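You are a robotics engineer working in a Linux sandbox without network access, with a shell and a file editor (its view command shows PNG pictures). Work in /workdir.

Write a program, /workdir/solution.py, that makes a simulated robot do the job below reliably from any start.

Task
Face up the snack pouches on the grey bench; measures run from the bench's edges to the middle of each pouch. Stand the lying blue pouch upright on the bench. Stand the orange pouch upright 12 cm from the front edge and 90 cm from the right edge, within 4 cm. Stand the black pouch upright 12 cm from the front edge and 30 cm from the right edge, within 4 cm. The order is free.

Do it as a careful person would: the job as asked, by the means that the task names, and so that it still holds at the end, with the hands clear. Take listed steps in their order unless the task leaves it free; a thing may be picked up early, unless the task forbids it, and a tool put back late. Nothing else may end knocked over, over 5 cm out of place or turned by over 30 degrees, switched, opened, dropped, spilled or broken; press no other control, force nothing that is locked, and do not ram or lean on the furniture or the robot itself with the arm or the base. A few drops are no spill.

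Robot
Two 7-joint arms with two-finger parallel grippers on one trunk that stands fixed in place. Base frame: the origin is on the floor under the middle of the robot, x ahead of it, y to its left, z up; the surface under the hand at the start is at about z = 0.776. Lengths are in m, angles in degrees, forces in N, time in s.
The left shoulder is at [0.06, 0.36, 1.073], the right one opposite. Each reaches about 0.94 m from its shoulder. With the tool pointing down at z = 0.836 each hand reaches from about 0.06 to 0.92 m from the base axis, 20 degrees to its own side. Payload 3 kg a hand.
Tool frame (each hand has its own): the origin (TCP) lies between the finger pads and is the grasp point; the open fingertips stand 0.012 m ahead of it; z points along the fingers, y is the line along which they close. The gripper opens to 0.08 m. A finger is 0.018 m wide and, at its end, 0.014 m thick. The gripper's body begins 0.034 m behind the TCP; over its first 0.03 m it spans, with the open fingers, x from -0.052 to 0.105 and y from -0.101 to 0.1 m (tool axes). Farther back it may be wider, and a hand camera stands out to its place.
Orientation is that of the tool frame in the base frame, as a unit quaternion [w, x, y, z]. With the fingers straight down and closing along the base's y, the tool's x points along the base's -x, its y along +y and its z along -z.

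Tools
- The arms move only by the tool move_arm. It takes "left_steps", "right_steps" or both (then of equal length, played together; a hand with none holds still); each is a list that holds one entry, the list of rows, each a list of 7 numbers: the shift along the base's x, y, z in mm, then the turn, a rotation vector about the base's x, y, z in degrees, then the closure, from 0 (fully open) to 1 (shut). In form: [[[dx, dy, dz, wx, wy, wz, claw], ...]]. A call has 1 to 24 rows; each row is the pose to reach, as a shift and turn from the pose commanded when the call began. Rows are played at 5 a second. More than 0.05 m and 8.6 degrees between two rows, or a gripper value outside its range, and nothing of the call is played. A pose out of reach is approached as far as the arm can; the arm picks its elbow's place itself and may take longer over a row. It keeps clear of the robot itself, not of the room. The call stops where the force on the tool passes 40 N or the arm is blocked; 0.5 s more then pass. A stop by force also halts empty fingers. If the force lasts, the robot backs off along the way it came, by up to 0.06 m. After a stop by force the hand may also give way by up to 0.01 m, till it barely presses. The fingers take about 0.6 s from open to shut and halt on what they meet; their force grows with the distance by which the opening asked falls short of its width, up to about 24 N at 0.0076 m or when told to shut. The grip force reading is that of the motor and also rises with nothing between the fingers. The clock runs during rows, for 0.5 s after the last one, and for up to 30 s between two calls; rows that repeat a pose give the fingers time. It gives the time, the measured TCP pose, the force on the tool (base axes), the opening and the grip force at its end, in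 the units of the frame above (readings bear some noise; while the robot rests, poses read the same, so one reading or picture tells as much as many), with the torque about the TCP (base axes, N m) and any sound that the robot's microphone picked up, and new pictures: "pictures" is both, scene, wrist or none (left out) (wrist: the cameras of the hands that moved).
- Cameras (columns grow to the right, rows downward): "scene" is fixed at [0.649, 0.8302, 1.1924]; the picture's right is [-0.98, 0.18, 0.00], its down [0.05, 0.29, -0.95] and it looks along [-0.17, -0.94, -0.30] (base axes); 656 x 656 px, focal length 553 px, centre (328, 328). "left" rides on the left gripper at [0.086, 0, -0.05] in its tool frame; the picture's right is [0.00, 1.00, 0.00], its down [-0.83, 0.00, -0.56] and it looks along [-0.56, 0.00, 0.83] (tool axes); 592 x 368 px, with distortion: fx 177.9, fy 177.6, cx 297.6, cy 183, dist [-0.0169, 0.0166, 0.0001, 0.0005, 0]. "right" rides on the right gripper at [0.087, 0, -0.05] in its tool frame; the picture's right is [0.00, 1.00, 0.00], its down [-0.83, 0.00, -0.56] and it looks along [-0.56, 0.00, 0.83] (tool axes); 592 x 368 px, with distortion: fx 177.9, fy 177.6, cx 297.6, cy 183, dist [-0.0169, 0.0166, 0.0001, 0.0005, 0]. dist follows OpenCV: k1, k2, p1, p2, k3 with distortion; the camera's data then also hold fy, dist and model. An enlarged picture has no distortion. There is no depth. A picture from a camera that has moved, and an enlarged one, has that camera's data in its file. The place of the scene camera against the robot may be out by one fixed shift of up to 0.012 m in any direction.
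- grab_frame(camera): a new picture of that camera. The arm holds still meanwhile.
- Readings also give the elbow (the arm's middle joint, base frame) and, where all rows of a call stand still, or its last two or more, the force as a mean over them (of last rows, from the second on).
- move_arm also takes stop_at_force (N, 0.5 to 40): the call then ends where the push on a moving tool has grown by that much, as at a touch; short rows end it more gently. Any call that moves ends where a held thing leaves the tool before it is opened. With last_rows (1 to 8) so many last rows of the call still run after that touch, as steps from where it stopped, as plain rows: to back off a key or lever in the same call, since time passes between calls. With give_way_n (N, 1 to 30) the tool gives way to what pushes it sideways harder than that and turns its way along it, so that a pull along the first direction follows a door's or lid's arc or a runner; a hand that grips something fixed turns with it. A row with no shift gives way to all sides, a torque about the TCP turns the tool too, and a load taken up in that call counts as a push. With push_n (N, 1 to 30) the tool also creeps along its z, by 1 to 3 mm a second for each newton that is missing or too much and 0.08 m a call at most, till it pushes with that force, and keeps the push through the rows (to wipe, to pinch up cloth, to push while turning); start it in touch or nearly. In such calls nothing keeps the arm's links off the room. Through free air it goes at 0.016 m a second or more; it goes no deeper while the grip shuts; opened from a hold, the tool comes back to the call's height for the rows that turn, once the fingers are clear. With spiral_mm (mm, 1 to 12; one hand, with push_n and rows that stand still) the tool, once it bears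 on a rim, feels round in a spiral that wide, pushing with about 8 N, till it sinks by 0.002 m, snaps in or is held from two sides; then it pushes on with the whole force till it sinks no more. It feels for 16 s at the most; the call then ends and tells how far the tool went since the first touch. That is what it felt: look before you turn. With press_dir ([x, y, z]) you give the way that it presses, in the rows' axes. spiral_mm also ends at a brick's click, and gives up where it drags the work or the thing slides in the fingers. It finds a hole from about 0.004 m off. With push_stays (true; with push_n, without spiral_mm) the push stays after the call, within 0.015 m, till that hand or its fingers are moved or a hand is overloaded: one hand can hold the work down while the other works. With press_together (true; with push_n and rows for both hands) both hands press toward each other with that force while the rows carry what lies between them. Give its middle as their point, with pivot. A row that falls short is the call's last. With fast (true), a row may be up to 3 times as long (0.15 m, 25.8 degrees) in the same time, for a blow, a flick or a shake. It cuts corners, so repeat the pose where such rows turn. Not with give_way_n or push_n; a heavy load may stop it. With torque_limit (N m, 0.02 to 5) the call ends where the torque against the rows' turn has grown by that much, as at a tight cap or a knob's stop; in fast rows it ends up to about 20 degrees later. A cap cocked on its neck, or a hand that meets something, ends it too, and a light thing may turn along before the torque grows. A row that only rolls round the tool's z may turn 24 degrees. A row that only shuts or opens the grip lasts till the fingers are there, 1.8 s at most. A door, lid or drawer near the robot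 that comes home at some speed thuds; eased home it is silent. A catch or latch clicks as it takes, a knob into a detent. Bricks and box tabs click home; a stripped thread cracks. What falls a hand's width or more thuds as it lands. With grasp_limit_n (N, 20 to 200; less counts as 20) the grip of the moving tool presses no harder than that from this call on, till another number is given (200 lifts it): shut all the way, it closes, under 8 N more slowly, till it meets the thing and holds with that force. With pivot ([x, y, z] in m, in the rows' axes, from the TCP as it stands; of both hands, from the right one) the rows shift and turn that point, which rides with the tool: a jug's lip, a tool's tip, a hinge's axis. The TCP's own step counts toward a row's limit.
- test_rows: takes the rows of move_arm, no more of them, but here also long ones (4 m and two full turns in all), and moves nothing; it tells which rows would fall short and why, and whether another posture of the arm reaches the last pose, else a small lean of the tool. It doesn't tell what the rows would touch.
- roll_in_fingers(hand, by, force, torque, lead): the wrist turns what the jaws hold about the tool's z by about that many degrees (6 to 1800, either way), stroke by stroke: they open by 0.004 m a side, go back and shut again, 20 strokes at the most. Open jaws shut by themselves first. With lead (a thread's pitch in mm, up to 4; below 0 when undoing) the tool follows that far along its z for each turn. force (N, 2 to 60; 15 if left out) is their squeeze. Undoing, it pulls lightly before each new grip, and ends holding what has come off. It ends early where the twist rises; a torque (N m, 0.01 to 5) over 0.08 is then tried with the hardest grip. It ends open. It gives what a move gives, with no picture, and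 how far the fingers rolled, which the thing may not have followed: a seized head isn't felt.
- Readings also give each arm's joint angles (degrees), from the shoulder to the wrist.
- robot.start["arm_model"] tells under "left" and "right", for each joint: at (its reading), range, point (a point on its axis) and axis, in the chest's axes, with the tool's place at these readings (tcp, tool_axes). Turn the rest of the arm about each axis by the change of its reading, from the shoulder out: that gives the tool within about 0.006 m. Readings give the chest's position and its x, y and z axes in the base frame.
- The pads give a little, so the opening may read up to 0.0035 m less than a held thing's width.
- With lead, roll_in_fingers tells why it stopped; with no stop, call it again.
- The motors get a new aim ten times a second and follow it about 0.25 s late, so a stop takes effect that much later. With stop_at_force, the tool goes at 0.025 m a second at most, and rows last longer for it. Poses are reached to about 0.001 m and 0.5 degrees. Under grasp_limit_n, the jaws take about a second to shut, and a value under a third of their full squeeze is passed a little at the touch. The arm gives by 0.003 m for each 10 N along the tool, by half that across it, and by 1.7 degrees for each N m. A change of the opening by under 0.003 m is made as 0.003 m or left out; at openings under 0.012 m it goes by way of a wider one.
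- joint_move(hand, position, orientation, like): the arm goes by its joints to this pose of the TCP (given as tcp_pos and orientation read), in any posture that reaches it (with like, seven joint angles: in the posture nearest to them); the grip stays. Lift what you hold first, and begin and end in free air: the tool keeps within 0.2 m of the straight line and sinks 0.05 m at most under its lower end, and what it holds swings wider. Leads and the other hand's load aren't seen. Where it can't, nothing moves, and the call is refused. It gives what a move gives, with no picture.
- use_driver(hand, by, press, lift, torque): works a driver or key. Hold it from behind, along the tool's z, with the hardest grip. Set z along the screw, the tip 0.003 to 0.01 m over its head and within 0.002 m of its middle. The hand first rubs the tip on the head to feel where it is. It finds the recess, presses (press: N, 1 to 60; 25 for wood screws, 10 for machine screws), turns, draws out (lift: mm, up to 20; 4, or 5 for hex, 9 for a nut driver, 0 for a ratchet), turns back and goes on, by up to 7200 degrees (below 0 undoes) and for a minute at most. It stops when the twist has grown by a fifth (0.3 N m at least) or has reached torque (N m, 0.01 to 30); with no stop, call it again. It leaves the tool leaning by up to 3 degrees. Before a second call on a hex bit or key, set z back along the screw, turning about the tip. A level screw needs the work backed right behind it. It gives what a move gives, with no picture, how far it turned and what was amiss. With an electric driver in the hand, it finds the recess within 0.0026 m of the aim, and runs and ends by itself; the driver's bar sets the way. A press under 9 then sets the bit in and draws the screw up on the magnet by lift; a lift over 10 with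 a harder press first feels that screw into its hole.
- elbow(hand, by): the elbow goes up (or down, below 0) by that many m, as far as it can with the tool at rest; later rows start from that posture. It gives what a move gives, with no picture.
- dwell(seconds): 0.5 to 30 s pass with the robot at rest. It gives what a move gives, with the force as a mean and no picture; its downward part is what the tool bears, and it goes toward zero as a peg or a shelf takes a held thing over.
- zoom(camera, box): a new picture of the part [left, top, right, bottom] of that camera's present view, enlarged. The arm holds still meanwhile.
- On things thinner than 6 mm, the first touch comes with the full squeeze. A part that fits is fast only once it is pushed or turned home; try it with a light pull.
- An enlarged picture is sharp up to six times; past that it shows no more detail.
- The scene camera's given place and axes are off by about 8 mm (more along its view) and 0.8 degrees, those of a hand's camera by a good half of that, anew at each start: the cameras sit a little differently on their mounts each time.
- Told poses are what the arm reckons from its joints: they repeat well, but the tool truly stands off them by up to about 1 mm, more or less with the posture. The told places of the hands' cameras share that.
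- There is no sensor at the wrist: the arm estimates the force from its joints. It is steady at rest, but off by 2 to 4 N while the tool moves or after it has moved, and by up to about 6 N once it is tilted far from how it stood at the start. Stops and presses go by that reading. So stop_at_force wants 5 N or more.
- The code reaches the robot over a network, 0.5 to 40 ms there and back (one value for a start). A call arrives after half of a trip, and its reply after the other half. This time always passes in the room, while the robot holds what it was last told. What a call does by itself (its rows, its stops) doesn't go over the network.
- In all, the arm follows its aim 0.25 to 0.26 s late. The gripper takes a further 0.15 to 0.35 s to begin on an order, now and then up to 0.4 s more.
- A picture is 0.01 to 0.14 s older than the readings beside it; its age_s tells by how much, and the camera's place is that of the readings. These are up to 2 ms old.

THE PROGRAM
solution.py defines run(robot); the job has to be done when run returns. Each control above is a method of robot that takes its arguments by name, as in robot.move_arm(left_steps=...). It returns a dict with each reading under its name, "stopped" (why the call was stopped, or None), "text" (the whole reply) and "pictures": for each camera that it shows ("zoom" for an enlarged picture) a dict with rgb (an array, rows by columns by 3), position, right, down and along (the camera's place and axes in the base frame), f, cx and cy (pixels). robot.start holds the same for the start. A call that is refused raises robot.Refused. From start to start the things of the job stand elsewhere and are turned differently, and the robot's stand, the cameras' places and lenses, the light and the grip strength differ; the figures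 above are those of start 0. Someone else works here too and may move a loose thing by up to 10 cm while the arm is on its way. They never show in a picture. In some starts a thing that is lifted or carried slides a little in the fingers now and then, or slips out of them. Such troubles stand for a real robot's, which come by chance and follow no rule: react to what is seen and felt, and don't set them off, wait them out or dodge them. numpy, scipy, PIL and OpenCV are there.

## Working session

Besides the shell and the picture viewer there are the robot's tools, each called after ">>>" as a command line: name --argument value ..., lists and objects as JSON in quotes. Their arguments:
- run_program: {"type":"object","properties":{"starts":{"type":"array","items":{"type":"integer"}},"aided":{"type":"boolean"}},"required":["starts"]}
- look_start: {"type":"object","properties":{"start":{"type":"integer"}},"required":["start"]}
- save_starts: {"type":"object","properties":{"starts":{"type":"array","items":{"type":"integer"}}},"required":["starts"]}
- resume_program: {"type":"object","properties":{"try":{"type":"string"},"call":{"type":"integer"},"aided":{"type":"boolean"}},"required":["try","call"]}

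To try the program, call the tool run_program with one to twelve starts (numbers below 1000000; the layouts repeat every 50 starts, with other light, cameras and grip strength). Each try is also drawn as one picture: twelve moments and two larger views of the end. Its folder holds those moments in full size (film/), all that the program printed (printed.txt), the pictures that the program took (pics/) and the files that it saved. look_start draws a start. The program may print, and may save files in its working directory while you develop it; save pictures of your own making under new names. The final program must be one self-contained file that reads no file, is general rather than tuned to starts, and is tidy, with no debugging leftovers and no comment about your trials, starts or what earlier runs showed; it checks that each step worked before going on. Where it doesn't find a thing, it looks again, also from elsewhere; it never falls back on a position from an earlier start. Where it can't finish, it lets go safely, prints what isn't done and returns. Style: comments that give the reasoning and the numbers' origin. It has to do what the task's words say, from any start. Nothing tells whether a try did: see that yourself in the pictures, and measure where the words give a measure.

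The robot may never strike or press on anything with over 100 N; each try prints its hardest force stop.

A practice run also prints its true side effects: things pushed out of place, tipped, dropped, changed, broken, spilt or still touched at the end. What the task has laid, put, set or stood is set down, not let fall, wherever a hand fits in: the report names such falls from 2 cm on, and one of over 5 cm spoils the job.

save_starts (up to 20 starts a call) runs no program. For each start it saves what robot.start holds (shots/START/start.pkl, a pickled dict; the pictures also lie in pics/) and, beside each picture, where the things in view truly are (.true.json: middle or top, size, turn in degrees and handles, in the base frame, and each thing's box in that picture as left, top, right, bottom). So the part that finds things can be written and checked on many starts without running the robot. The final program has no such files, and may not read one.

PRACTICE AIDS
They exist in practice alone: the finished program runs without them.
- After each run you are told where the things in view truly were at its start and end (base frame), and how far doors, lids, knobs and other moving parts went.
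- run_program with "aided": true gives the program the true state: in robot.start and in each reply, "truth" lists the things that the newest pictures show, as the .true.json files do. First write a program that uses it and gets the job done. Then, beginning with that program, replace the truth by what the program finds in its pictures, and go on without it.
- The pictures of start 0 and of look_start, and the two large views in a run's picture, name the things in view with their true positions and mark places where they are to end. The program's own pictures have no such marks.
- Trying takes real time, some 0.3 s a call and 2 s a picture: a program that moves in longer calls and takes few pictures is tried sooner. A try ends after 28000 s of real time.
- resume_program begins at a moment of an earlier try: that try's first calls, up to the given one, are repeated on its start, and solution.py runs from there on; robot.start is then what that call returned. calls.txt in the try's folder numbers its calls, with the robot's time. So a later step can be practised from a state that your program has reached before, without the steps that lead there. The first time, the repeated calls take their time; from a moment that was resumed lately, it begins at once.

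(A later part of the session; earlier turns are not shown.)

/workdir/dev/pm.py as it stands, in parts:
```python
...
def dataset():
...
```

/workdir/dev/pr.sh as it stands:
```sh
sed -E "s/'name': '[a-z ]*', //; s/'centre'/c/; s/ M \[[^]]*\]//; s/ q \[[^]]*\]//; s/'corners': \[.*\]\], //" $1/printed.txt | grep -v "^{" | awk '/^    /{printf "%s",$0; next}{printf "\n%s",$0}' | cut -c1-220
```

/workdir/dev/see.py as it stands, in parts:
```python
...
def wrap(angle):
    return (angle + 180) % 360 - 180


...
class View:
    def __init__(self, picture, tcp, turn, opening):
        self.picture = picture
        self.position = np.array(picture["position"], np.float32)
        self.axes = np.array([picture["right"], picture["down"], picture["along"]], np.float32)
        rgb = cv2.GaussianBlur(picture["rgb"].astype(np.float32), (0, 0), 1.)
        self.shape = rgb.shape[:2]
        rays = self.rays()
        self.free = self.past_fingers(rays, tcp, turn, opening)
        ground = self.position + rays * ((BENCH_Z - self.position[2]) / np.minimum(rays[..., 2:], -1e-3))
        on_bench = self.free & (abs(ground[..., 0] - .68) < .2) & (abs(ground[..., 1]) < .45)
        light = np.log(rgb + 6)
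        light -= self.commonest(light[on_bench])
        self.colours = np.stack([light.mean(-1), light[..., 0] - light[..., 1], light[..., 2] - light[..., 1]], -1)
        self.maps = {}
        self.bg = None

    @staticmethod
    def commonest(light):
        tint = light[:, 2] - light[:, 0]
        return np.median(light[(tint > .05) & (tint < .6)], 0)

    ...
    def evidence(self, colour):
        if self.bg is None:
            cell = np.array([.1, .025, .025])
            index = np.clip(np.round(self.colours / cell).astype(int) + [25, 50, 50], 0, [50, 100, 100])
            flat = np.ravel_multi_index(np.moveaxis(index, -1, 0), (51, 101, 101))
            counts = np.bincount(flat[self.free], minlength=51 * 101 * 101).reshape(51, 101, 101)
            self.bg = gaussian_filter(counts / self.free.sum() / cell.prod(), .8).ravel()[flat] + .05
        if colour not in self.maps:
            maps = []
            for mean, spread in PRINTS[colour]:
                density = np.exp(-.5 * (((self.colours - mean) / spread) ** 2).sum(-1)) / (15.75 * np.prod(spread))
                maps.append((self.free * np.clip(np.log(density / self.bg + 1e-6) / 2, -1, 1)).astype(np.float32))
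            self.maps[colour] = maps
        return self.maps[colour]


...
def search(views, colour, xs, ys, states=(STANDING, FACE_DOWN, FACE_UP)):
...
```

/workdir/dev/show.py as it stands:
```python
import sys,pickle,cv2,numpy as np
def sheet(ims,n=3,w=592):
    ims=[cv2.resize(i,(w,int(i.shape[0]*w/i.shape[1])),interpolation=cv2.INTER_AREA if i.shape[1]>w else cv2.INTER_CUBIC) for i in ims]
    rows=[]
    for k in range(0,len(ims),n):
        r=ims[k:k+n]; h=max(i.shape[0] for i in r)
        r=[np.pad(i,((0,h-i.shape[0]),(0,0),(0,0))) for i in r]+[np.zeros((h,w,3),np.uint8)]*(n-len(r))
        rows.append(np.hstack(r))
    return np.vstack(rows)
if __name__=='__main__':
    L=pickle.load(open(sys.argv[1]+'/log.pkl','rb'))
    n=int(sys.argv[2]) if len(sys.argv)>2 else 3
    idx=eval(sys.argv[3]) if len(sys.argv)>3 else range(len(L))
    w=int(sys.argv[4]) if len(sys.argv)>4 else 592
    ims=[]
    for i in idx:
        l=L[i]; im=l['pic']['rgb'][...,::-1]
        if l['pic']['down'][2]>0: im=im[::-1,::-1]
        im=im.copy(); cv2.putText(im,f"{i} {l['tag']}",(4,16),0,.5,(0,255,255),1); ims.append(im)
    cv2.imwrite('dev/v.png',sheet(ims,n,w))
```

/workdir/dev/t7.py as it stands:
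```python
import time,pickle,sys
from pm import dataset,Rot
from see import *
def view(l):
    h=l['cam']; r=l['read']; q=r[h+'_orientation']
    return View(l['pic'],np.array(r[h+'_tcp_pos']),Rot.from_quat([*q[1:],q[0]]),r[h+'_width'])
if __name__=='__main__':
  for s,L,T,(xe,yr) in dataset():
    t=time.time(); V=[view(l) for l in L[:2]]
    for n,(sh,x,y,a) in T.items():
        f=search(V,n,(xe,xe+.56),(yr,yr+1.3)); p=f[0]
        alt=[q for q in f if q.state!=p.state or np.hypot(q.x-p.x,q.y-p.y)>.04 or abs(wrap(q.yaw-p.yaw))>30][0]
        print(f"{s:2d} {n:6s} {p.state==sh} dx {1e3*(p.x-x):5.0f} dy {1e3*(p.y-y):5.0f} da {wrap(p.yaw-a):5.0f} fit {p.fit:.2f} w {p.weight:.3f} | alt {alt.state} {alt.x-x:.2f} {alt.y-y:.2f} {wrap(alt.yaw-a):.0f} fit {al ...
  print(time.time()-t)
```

```bash
cd /workdir; cat dev/e7.py; bash dev/pr.sh runs/010_start2 | head -60; echo; bash dev/pr.sh runs/008_start4 | tail -22
```

```text
def run(robot):
    b=B(robot); Z=.776
    b.go('left',[0.45,0.33,1.25],DOWN); b.go('right',[0.45,-0.33,1.25],DOWN)
    xe=thing(robot.start,'aloo')['centre'][0]-.199
    for h,name,sg in(('left','ratlami',-1),('right','pudina',1)):
        t=thing(b.snap(h),name); c=np.array(t['centre'])
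        a=(t['yaw']+180+90)%180-90
        R=rz(a)*DOWN
        b.go(h,[c[0],c[1],1.12],R); b.snap(h)
        for k,(depth,lim) in enumerate(((.030,200),(.036,200),(.044,200),(.036,200),(.030,20),(.036,20),(.044,20),(.030,200))):
            t=thing(b.last,name); c=np.array(t['centre'])
            P=np.array([c[0],c[1],1.059-depth])
            b.go(h,[c[0],c[1],1.09],g=.3)
            b.go(h,P,g=.3,step=.02); t0=b.last['t']
            b.go(h,g=1,grasp_limit_n=lim); l=b.last
            s=f"{name} d {depth} lim {lim} shut {l['t']-t0:.1f}s w {l[h+'_width']} f {l[h+'_grip_force']} Fz {l[h+'_ft_force'][2]} |"
            if k in(1,2): b.snap(h,f'{depth} shut')
            G=np.array([xe+(.15 if k%2==0 else .3),c[1],1.085])
            for way in([([P[0],P[1],1.085],None,None)],[(G,None,None)],[(None,None,None)]*8):
                b.path(h,way,step=.015); l=b.last; t=thing(l,name)
                s+=f" ({(t.get('top_z',0)-l[h+'_tcp_pos'][2])*1e3:.0f},{(l[h+'_tcp_pos'][2]-t['centre'][2])*1e3:.0f} w{l[h+'_width']*1e3:.1f} f{l[h+'_grip_force']:.0f} F{l[h+'_ft_force'][2]})"
            b.path(h,[([G[0],G[1],1.04],None,None)],step=.01); l=b.last
            s+=f" down F{l[h+'_ft_force'][2]}"
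            b.go(h,g=.3); b.go(h,[G[0],G[1],1.09],step=.02); t=thing(b.last,name)
            print(s,np.round((np.array(t['centre'])-G)*1e3)[:2],t.get('top_z'))
        b.go(h,[0.45,-sg*0.33,1.25],DOWN)
    b.snap('left');b.snap('right');b.snap('scene')

ratlami d 0.03 lim 200 shut 1.5s w 0.0015 f 21.7 Fz -0.3 | (24,120 w1.5 f22 F-4.3) (20,127 w1.5 f22 F-3.0) (21,126 w0.6 f22 F-4.1) down F-0.8 [8. 1.] 1.059
ratlami d 0.036 lim 200 shut 1.3s w 0.0017 f 22.7 Fz 0.9 | (34,111 w1.5 f22 F-4.9) (34,111 w2.0 f22 F-2.9) (35,111 w1.8 f22 F-3.1) down F-3.1 [-4. -2.] 1.059
ratlami d 0.044 lim 200 shut 1.7s w 0.002 f 22.0 Fz 2.0 | (36,111 w1.7 f22 F-3.6) (38,110 w1.8 f22 F-5.2) (36,111 w1.8 f22 F-5.3) down F-4.8 [-6. -2.] 1.059
ratlami d 0.036 lim 200 shut 1.7s w 0.0018 f 22.4 Fz 1.7 | (32,115 w1.8 f22 F-3.7) (20,125 w1.7 f22 F-3.8) (22,125 w1.7 f22 F-4.0) down F-1.8 [ 3. -1.] 1.059
ratlami d 0.03 lim 20 shut 1.3s w 0.0015 f 21.4 Fz 1.4 | (19,125 w1.3 f22 F-3.1) (22,123 w1.0 f23 F-3.1) (21,125 w1.5 f22 F-3.8) down F-2.9 [5. 0.] 1.058
ratlami d 0.036 lim 20 shut 1.4s w 0.0017 f 21.7 Fz 1.3 | (12,136 w1.5 f22 F-3.4) (7,140 w1.7 f22 F-4.9) (6,145 w1.7 f22 F-4.4) down F2.0 [-7.  1.] 1.059
ratlami d 0.044 lim 20 shut 2.3s w 0.0018 f 22.0 Fz -0.4 | (17,125 w0.8 f21 F-4.3) (20,130 w0.7 f24 F-4.5) (17,128 w1.5 f22 F-4.5) down F-1.6 [-8.  2.] 1.059
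ratlami d 0.03 lim 200 shut 1.5s w 0.0015 f 21.3 Fz -0.2 | (19,129 w1.3 f21 F-3.9) (18,131 w1.5 f22 F-1.9) (17,132 w0.0 f18 F-1.8) down F0.1 [0. 0.] 1.059
pudina d 0.03 lim 200 shut 1.3s w 0.0015 f 21.8 Fz 0.9 | (23,121 w1.7 f22 F-3.6) (29,119 w1.3 f22 F-3.0) (25,120 w1.3 f22 F-2.2) down F-1.6 [-4. -9.] 1.059
pudina d 0.036 lim 200 shut 1.3s w 0.0018 f 22.0 Fz 1.5 | (14,135 w0.0 f25 F-4.2) (14,135 w0.0 f25 F-3.3) (14,137 w0.0 f21 F-3.8) down F2.5 [21.  0.] 1.059
pudina d 0.044 lim 200 shut 2.0s w 0.0017 f 21.7 Fz 1.1 | (47,100 w1.8 f22 F-3.8) (34,110 w1.8 f21 F-2.3) (34,111 w1.8 f23 F-2.7) down F-2.2 [ 7. -6.] 1.058
pudina d 0.036 lim 200 shut 1.4s w 0.0018 f 21.5 Fz 0.5 | (13,135 w1.3 f22 F-3.6) (15,134 w1.3 f22 F-2.4) (16,133 w1.3 f22 F-3.5) down F1.7 [ 2. -3.] 1.058
pudina d 0.03 lim 20 shut 1.4s w 0.0015 f 22.1 Fz 2.2 | (21,124 w1.7 f22 F-3.5) (28,120 w1.7 f22 F-3.0) (26,120 w1.8 f22 F-3.2) down F-1.5 [-5. -6.] 1.058
pudina d 0.036 lim 20 shut 1.6s w 0.0018 f 21.8 Fz 0.6 | (38,113 w1.7 f22 F-3.2) (23,126 w1.7 f22 F-2.9) (20,126 w1.7 f22 F-2.6) down F-0.9 [ 1. -7.] 1.06
pudina d 0.044 lim 20 shut 1.6s w 0.002 f 22.0 Fz 2.4 | (39,109 w2.0 f22 F-3.3) (36,111 w1.5 f22 F-3.0) (36,112 w1.5 f22 F-2.7) down F-2.6 [ 11. -34.] 1.094
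pudina d 0.03 lim 200 shut 1.3s w 0.0 f 16.7 Fz 0.5 | (-27,168 w0.0 f17 F0.7) (-27,168 w0.0 f17 F2.0) (-27,168 w0.0 f17 F1.5) down F1.1 [-134.  -23.] 1.058

clear t 28.1 p [0.4697, 0.36, 1.1174] F [1.1, 0.1, -0.5] w 0.08 0.1    {c: [0.55, 0.363, 0.917], 'top_z': 1.058}
0 53.0 every row is in reach
pre t 35.6 p [0.7266, -0.357, 1.1076] F [0.5, -0.2, -0.5] w 0.08 0.0    {c: [0.727, -0.357, 0.917], 'size': [0.185, 0.078, 0.282], 'yaw': 53.0, 'tilt': 0, 'foot_top_z': [0.776, 1.058]}
around t 37.0 p [0.7266, -0.3576, 1.0371] F [0.3, -0.6, 0.4] w 0.08 0.1    {c: [0.727, -0.357, 0.917], 'size': [0.185, 0.078, 0.282], 'yaw': 53.0, 'tilt': 0, 'foot_top_z': [0.776, 1.058]}
shut t 39.6 p [0.7267, -0.3571, 1.037] F [0.1, 0.0, 0.9] w 0.0009 33.1
lift t 40.5 p [0.7265, -0.3566, 1.0602] F [-0.2, 0.4, -4.0] w 0.0 24.2    {c: [0.713, -0.368, 0.933], 'top_z': 1.089}
carried t 48.3 p [0.4706, -0.2399, 1.0611] F [0.8, 1.8, -3.2] w 0.0 23.0    {c: [0.47, -0.238, 0.931], 'top_z': 1.078}
down t 50.0 p [0.4701, -0.24, 1.0386] F [-1.1, 0.5, 2.0] w 0.0 23.6    {c: [0.468, -0.239, 0.916], 'top_z': 1.061}
open t 53.0 p [0.4699, -0.2401, 1.0383] F [-0.9, 0.3, 0.9] w 0.08 0.1    {c: [0.463, -0.242, 0.917], 'top_z': 1.058}
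clear t 54.6 p [0.4698, -0.2401, 1.1169] F [-0.2, 0.6, 0.1] w 0.08 0.0    {c: [0.463, -0.242, 0.917], 'top_z': 1.058}
above t 63.2 p [0.5886, 0.03, 0.9] F [0.1, 2.1, 1.5] w 0.055 0.1    {c: [0.549, 0.03, 0.814], 'size': [0.185, 0.076, 0.283], 'yaw': -90.0, 'tilt': 90, 'foot_top_z': [0.776, 0.852]}
STOP right 0.0233 stopped in row 2 (right hand): the force on the tool changed by as much as was asked; the commanded pose now lies on the row's line, as far along as the tool got
off t 70.0 p [0.4782, 0.0303, 0.9122] F [1.1, 0.2, -1.6] w 0.055 0.2    {c: [0.442, 0.031, 0.799], 'top_z': 0.848}
pre t 73.4 p [0.2725, 0.0316, 0.7903] F [1.9, 1.1, 0.2] w 0.049 0.1    {c: [0.442, 0.031, 0.799], 'top_z': 0.848}
shut t 80.6 p [0.3332, 0.0309, 0.7913] F [1.6, 0.2, 1.6] w 0.002 9.4
STOP right 0.0518 stopped in row 20 (right hand): the held thing left the tool; the commanded pose is now the measured one
90 t 85.0 p [0.4417, 0.0319, 1.0128] F [1.5, -1.1, -0.3] w 0.0 0.1    {c: [0.41, 0.028, 0.799], 'top_z': 0.849}
carried t 87.7 p [0.4698, 0.0597, 1.0666] F [0.2, -0.5, 1.0] w 0.0 0.0    {c: [0.41, 0.028, 0.799], 'top_z': 0.848}
down t 89.8 p [0.4697, 0.06, 1.0365] F [0.1, -0.3, 2.7] w 0.0 0.1    {c: [0.41, 0.028, 0.799], 'top_z': 0.848}
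open t 92.2 p [0.4697, 0.06, 1.0366] F [0.1, -0.3, 2.7] w 0.08 0.1
clear t 93.7 p [0.4697, 0.0602, 1.1167] F [0.2, -1.0, 1.1] w 0.08 0.1    {c: [0.41, 0.028, 0.799], 'top_z': 0.848}
final t 97.0 p [0.3798, -0.2595, 1.2796] F [0.9, 1.2, -0.2] w 0.08 0.0    {c: [0.41, 0.028, 0.799], 'top_z': 0.848}
```

```bash
cd /workdir/dev; python3 - <<'E'
s=open('see.py').read()
s=s.replace("def __init__(self, picture, tcp, turn, opening):","def __init__(self, picture, tcp, turn, opening, grey=None):")
s=s.replace("        light -= self.commonest(light[on_bench])\n","        self.grey = self.commonest(light[on_bench]) if grey is None else grey\n        light -= self.grey\n")
open('see.py','w').write(s)
s=open('t7.py').read()
s=s.replace("def view(l):","def view(l,grey=None):").replace("r[h+'_width'])","r[h+'_width'],grey)")
open('t7.py','w').write(s)
E
cat > t9.py <<'E'
from t7 import *
for s,L,T,(xe,yr) in dataset():
    G={l['cam']:view(l).grey for l in L[:2]}
    for i,n in((2,'orange'),(3,'black'),(4,'blue')):
        sh,x,y,a=T[n]; o=f"{s:2d} {n:6s}"
        for g in(None,G[L[i]['cam']]):
            v=view(L[i],g)
            f=search([v],n,(x-.13,x+.14),(y-.13,y+.14),(sh,)); p=f[0]
            c,sn=np.cos(np.radians(a)),np.sin(np.radians(a))
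            o+=f" | n {1e3*((p.x-x)*c+(p.y-y)*sn):5.0f} t {1e3*(-(p.x-x)*sn+(p.y-y)*c):5.0f} da {wrap(p.yaw-a):5.0f} fit {p.fit:.2f} w {p.weight:.3f}"
        print(o, (view(L[i]).grey-G[L[i]['cam']]).round(2))
E
python3 t9.py | sort -k2,2 -s
```

```text
 0 black  | n   -50 t  -204 da    97 fit 0.00 w 0.000 | n   -50 t  -204 da    97 fit 0.00 w 0.000 [0.14 0.14 0.15]
 1 black  | n   -14 t   208 da  -103 fit 0.00 w 0.000 | n   -14 t   208 da  -103 fit 0.00 w 0.000 [0.06 0.06 0.06]
 2 black  | n    92 t  -207 da   -96 fit 0.00 w 0.000 | n    92 t  -207 da   -96 fit 0.00 w 0.000 [0.02 0.02 0.01]
 3 black  | n    13 t   183 da  -109 fit 0.00 w 0.000 | n    13 t   183 da  -109 fit 0.00 w 0.000 [-0.01 -0.02 -0.02]
 4 black  | n   -21 t  -208 da   -91 fit 0.00 w 0.000 | n   -21 t  -208 da   -91 fit 0.00 w 0.000 [0.02 0.03 0.03]
 5 black  | n   101 t   205 da   -80 fit 0.00 w 0.000 | n   101 t   205 da   -80 fit 0.00 w 0.000 [0.13 0.13 0.13]
 6 black  | n     9 t   -11 da     4 fit 0.20 w 0.023 | n     8 t   -21 da     7 fit 0.04 w 0.004 [0.03 0.04 0.05]
 7 black  | n     3 t  -184 da    46 fit 0.00 w 0.000 | n     3 t  -184 da    46 fit 0.00 w 0.000 [0.06 0.06 0.06]
 9 black  | n   -26 t   182 da  -127 fit 0.00 w 0.000 | n   -26 t   182 da  -127 fit 0.00 w 0.000 [0.14 0.14 0.14]
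10 black  | n   -73 t   204 da    87 fit 0.00 w 0.000 | n   -73 t   204 da    87 fit 0.00 w 0.000 [0.15 0.13 0.13]
11 black  | n    63 t  -173 da    65 fit 0.00 w 0.000 | n    63 t  -173 da    65 fit 0.00 w 0.000 [-0.08 -0.08 -0.07]
12 black  | n  -131 t   214 da   -92 fit 0.00 w 0.000 | n  -131 t   214 da   -92 fit 0.00 w 0.000 [0.06 0.07 0.07]
 0 blue   | n   -62 t   121 da    92 fit -0.14 w -0.064 | n  -112 t   124 da    97 fit -0.20 w -0.074 [0.04 0.03 0.03]
 1 blue   | n    -2 t    -5 da    -1 fit 0.31 w 0.209 | n    -8 t    -5 da    -1 fit 0.35 w 0.232 [-0.07 -0.07 -0.07]
 2 blue   | n    -2 t     4 da    -2 fit 0.16 w 0.112 | n    -2 t     3 da     0 fit 0.21 w 0.146 [-0.04 -0.05 -0.07]
 3 blue   | n    -1 t     4 da     0 fit 0.07 w 0.051 | n    -1 t     6 da    -1 fit 0.11 w 0.079 [-0.05 -0.06 -0.07]
 4 blue   | n  -155 t   -98 da  -126 fit -0.21 w -0.048 | n    -2 t   -11 da     0 fit 0.03 w 0.018 [-0.1 -0.1 -0.1]
 5 blue   | n     5 t    -8 da     3 fit 0.20 w 0.130 | n    -1 t    -5 da     0 fit 0.24 w 0.159 [-0.02 -0.02 -0.02]
 6 blue   | n     2 t    -5 da     1 fit 0.12 w 0.078 | n     8 t    -2 da     0 fit 0.11 w 0.077 [-0.12 -0.12 -0.12]
 7 blue   | n    -4 t     1 da     0 fit 0.23 w 0.158 | n    -7 t     3 da    -1 fit 0.22 w 0.154 [-0.08 -0.08 -0.08]
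 9 blue   | n     4 t    -2 da     0 fit 0.19 w 0.126 | n     4 t    -2 da     0 fit 0.12 w 0.083 [-0.05 -0.06 -0.07]
10 blue   | n     1 t   -11 da    -1 fit 0.19 w 0.123 | n    -1 t   -15 da    -1 fit 0.10 w 0.065 [-0.12 -0.13 -0.14]
11 blue   | n    -4 t    -5 da     1 fit 0.19 w 0.129 | n    -4 t    -5 da     1 fit 0.01 w 0.009 [-0.28 -0.28 -0.29]
12 blue   | n  -136 t  -110 da  -120 fit -0.21 w -0.049 | n    -2 t    -7 da     0 fit 0.09 w 0.058 [0.06 0.04 0.03]
 0 orange | n   128 t  -204 da   -88 fit 0.00 w 0.000 | n   128 t  -204 da   -88 fit 0.00 w 0.000 [-0.15 -0.15 -0.15]
 1 orange | n  -101 t  -210 da   -84 fit 0.00 w 0.000 | n  -101 t  -210 da   -84 fit 0.00 w 0.000 [0.1 0.1 0.1]
 2 orange | n  -299 t  -331 da   -36 fit -1.00 w -0.005 | n  -299 t  -331 da   -36 fit -1.00 w -0.005 [-0.07 -0.07 -0.08]
 3 orange | n    29 t  -206 da    85 fit 0.00 w 0.000 | n    29 t  -206 da    85 fit 0.00 w 0.000 [0.06 0.06 0.05]
 4 orange | n   137 t  -203 da   -92 fit 0.00 w 0.000 | n   137 t  -203 da   -92 fit 0.00 w 0.000 [0.02 0.03 0.04]
 5 orange | n    64 t   207 da    84 fit 0.00 w 0.000 | n    64 t   207 da    84 fit 0.00 w 0.000 [ 0. -0. -0.]
 6 orange | n    52 t  -209 da    89 fit 0.00 w 0.000 | n    52 t  -209 da    89 fit 0.00 w 0.000 [0.04 0.03 0.03]
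 7 orange | n   105 t   209 da    86 fit 0.00 w 0.000 | n   105 t   209 da    86 fit 0.00 w 0.000 [-0.01 -0.   -0.01]
 9 orange | n   159 t  -203 da   -95 fit 0.00 w 0.000 | n   159 t  -203 da   -95 fit 0.00 w 0.000 [-0.02 -0.04 -0.04]
10 orange | n    48 t  -211 da    84 fit 0.00 w 0.000 | n    48 t  -211 da    84 fit 0.00 w 0.000 [0.02 0.02 0.02]
11 orange | n   139 t   208 da    84 fit 0.00 w 0.000 | n    -3 t    -6 da    -3 fit 0.00 w 0.000 [0.08 0.07 0.06]
12 orange | n    -8 t    18 da   180 fit -0.52 w -0.062 | n   309 t   331 da   143 fit -0.99 w -0.005 [-0.14 -0.16 -0.17]
```

```bash
cd /workdir/dev; python3 - <<'E'
s=open('see.py').read()
s=s.replace("opening, grey=None):","opening, ref=None):")
s=s.replace("self.commonest(light[on_bench]) if grey is None else grey","self.commonest(light[on_bench]) if ref is None else ref.grey")
a=s.index("        if self.bg is None:"); b=s.index("        if colour not in self.maps")
s=s[:a]+s[b:]
s=s.replace("        self.bg = None\n","""        cell = np.array([.1, .025, .025])
        index = np.clip(np.round(self.colours / cell).astype(int) + [25, 50, 50], 0, [50, 100, 100])
        flat = np.ravel_multi_index(np.moveaxis(index, -1, 0), (51, 101, 101))
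        counts = np.bincount(flat[self.free], minlength=51 * 101 * 101).reshape(51, 101, 101)
        self.hist = gaussian_filter(counts / self.free.sum() / cell.prod(), .8).ravel() if ref is None else ref.hist
        self.bg = self.hist[flat] + .05
""")
open('see.py','w').write(s)
E
sed -i 's/view(l).grey for l/view(l) for l/; s/for g in(None,G\[L\[i\]\[.cam.\]\]):/for g in(G[L[i]["cam"]],):/; s/print(o, .*/print(o)/' t9.py
cat > t10.py <<'E'
from t7 import *
from show import sheet
ims=[]
for s,L,T,(xe,yr) in dataset():
    if s not in (0,9,11): continue
    G={l['cam']:view(l) for l in L[:2]}
    for i,n in((2,'orange'),(3,'black'),(4,'blue')):
        v=view(L[i],G[L[i]['cam']]); e=v.evidence(n)
        ims.append(L[i]['pic']['rgb'][::-1,::-1,::-1].copy())
        ims.append((np.dstack([e[1],e[2]*0-1+ (~v.free),e[0]])*127+128).astype(np.uint8)[::-1,::-1].copy())
cv2.imwrite('v.png',sheet(ims,4,480))
E
python3 t10.py; python3 t9.py | sort -k2,2 -s
```

```text
 0 black  | n   -50 t  -204 da    97 fit 0.00 w 0.000
 1 black  | n   -14 t   208 da  -103 fit 0.00 w 0.000
 2 black  | n    92 t  -207 da   -96 fit 0.00 w 0.000
 3 black  | n    13 t   183 da  -109 fit 0.00 w 0.000
 4 black  | n   -21 t  -208 da   -91 fit 0.00 w 0.000
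 5 black  | n   101 t   205 da   -80 fit 0.00 w 0.000
 6 black  | n     9 t   -11 da     4 fit 0.10 w 0.012
 7 black  | n     3 t  -184 da    46 fit 0.00 w 0.000
 9 black  | n   -26 t   182 da  -127 fit 0.00 w 0.000
10 black  | n   -73 t   204 da    87 fit 0.00 w 0.000
11 black  | n    63 t  -173 da    65 fit 0.00 w 0.000
12 black  | n  -131 t   214 da   -92 fit 0.00 w 0.000
 0 blue   | n    -1 t    14 da    -1 fit 0.84 w 0.604
 1 blue   | n    -8 t    -5 da    -1 fit 0.83 w 0.561
 2 blue   | n    -4 t     4 da    -1 fit 0.84 w 0.580
 3 blue   | n     1 t     6 da    -1 fit 0.83 w 0.576
 4 blue   | n    -1 t     3 da     0 fit 0.85 w 0.586
 5 blue   | n    -1 t     2 da     0 fit 0.88 w 0.603
 6 blue   | n    -4 t    -0 da    -1 fit 0.87 w 0.592
 7 blue   | n    -5 t     3 da    -1 fit 0.85 w 0.583
 9 blue   | n    -4 t    -0 da    -1 fit 0.83 w 0.565
10 blue   | n     1 t    -2 da    -1 fit 0.84 w 0.568
11 blue   | n    -2 t    -3 da     0 fit 0.87 w 0.581
12 blue   | n    -2 t     3 da    -1 fit 0.82 w 0.564
 0 orange | n     1 t    -9 da     3 fit 0.42 w 0.050
 1 orange | n     4 t     0 da     3 fit 0.43 w 0.053
 2 orange | n    -2 t    -7 da     1 fit 0.35 w 0.041
 3 orange | n     5 t   -13 da     3 fit 0.33 w 0.042
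 4 orange | n     2 t   -10 da     3 fit 0.30 w 0.036
 5 orange | n     1 t     5 da    -0 fit 0.43 w 0.049
 6 orange | n     3 t   -13 da     3 fit 0.36 w 0.045
 7 orange | n    -1 t     1 da     1 fit 0.40 w 0.046
 9 orange | n     7 t   -13 da     2 fit 0.45 w 0.058
10 orange | n     4 t   -14 da     3 fit 0.48 w 0.061
11 orange | n    -1 t     1 da    -2 fit 0.37 w 0.043
12 orange | n    -7 t     6 da    -0 fit 0.40 w 0.048
```

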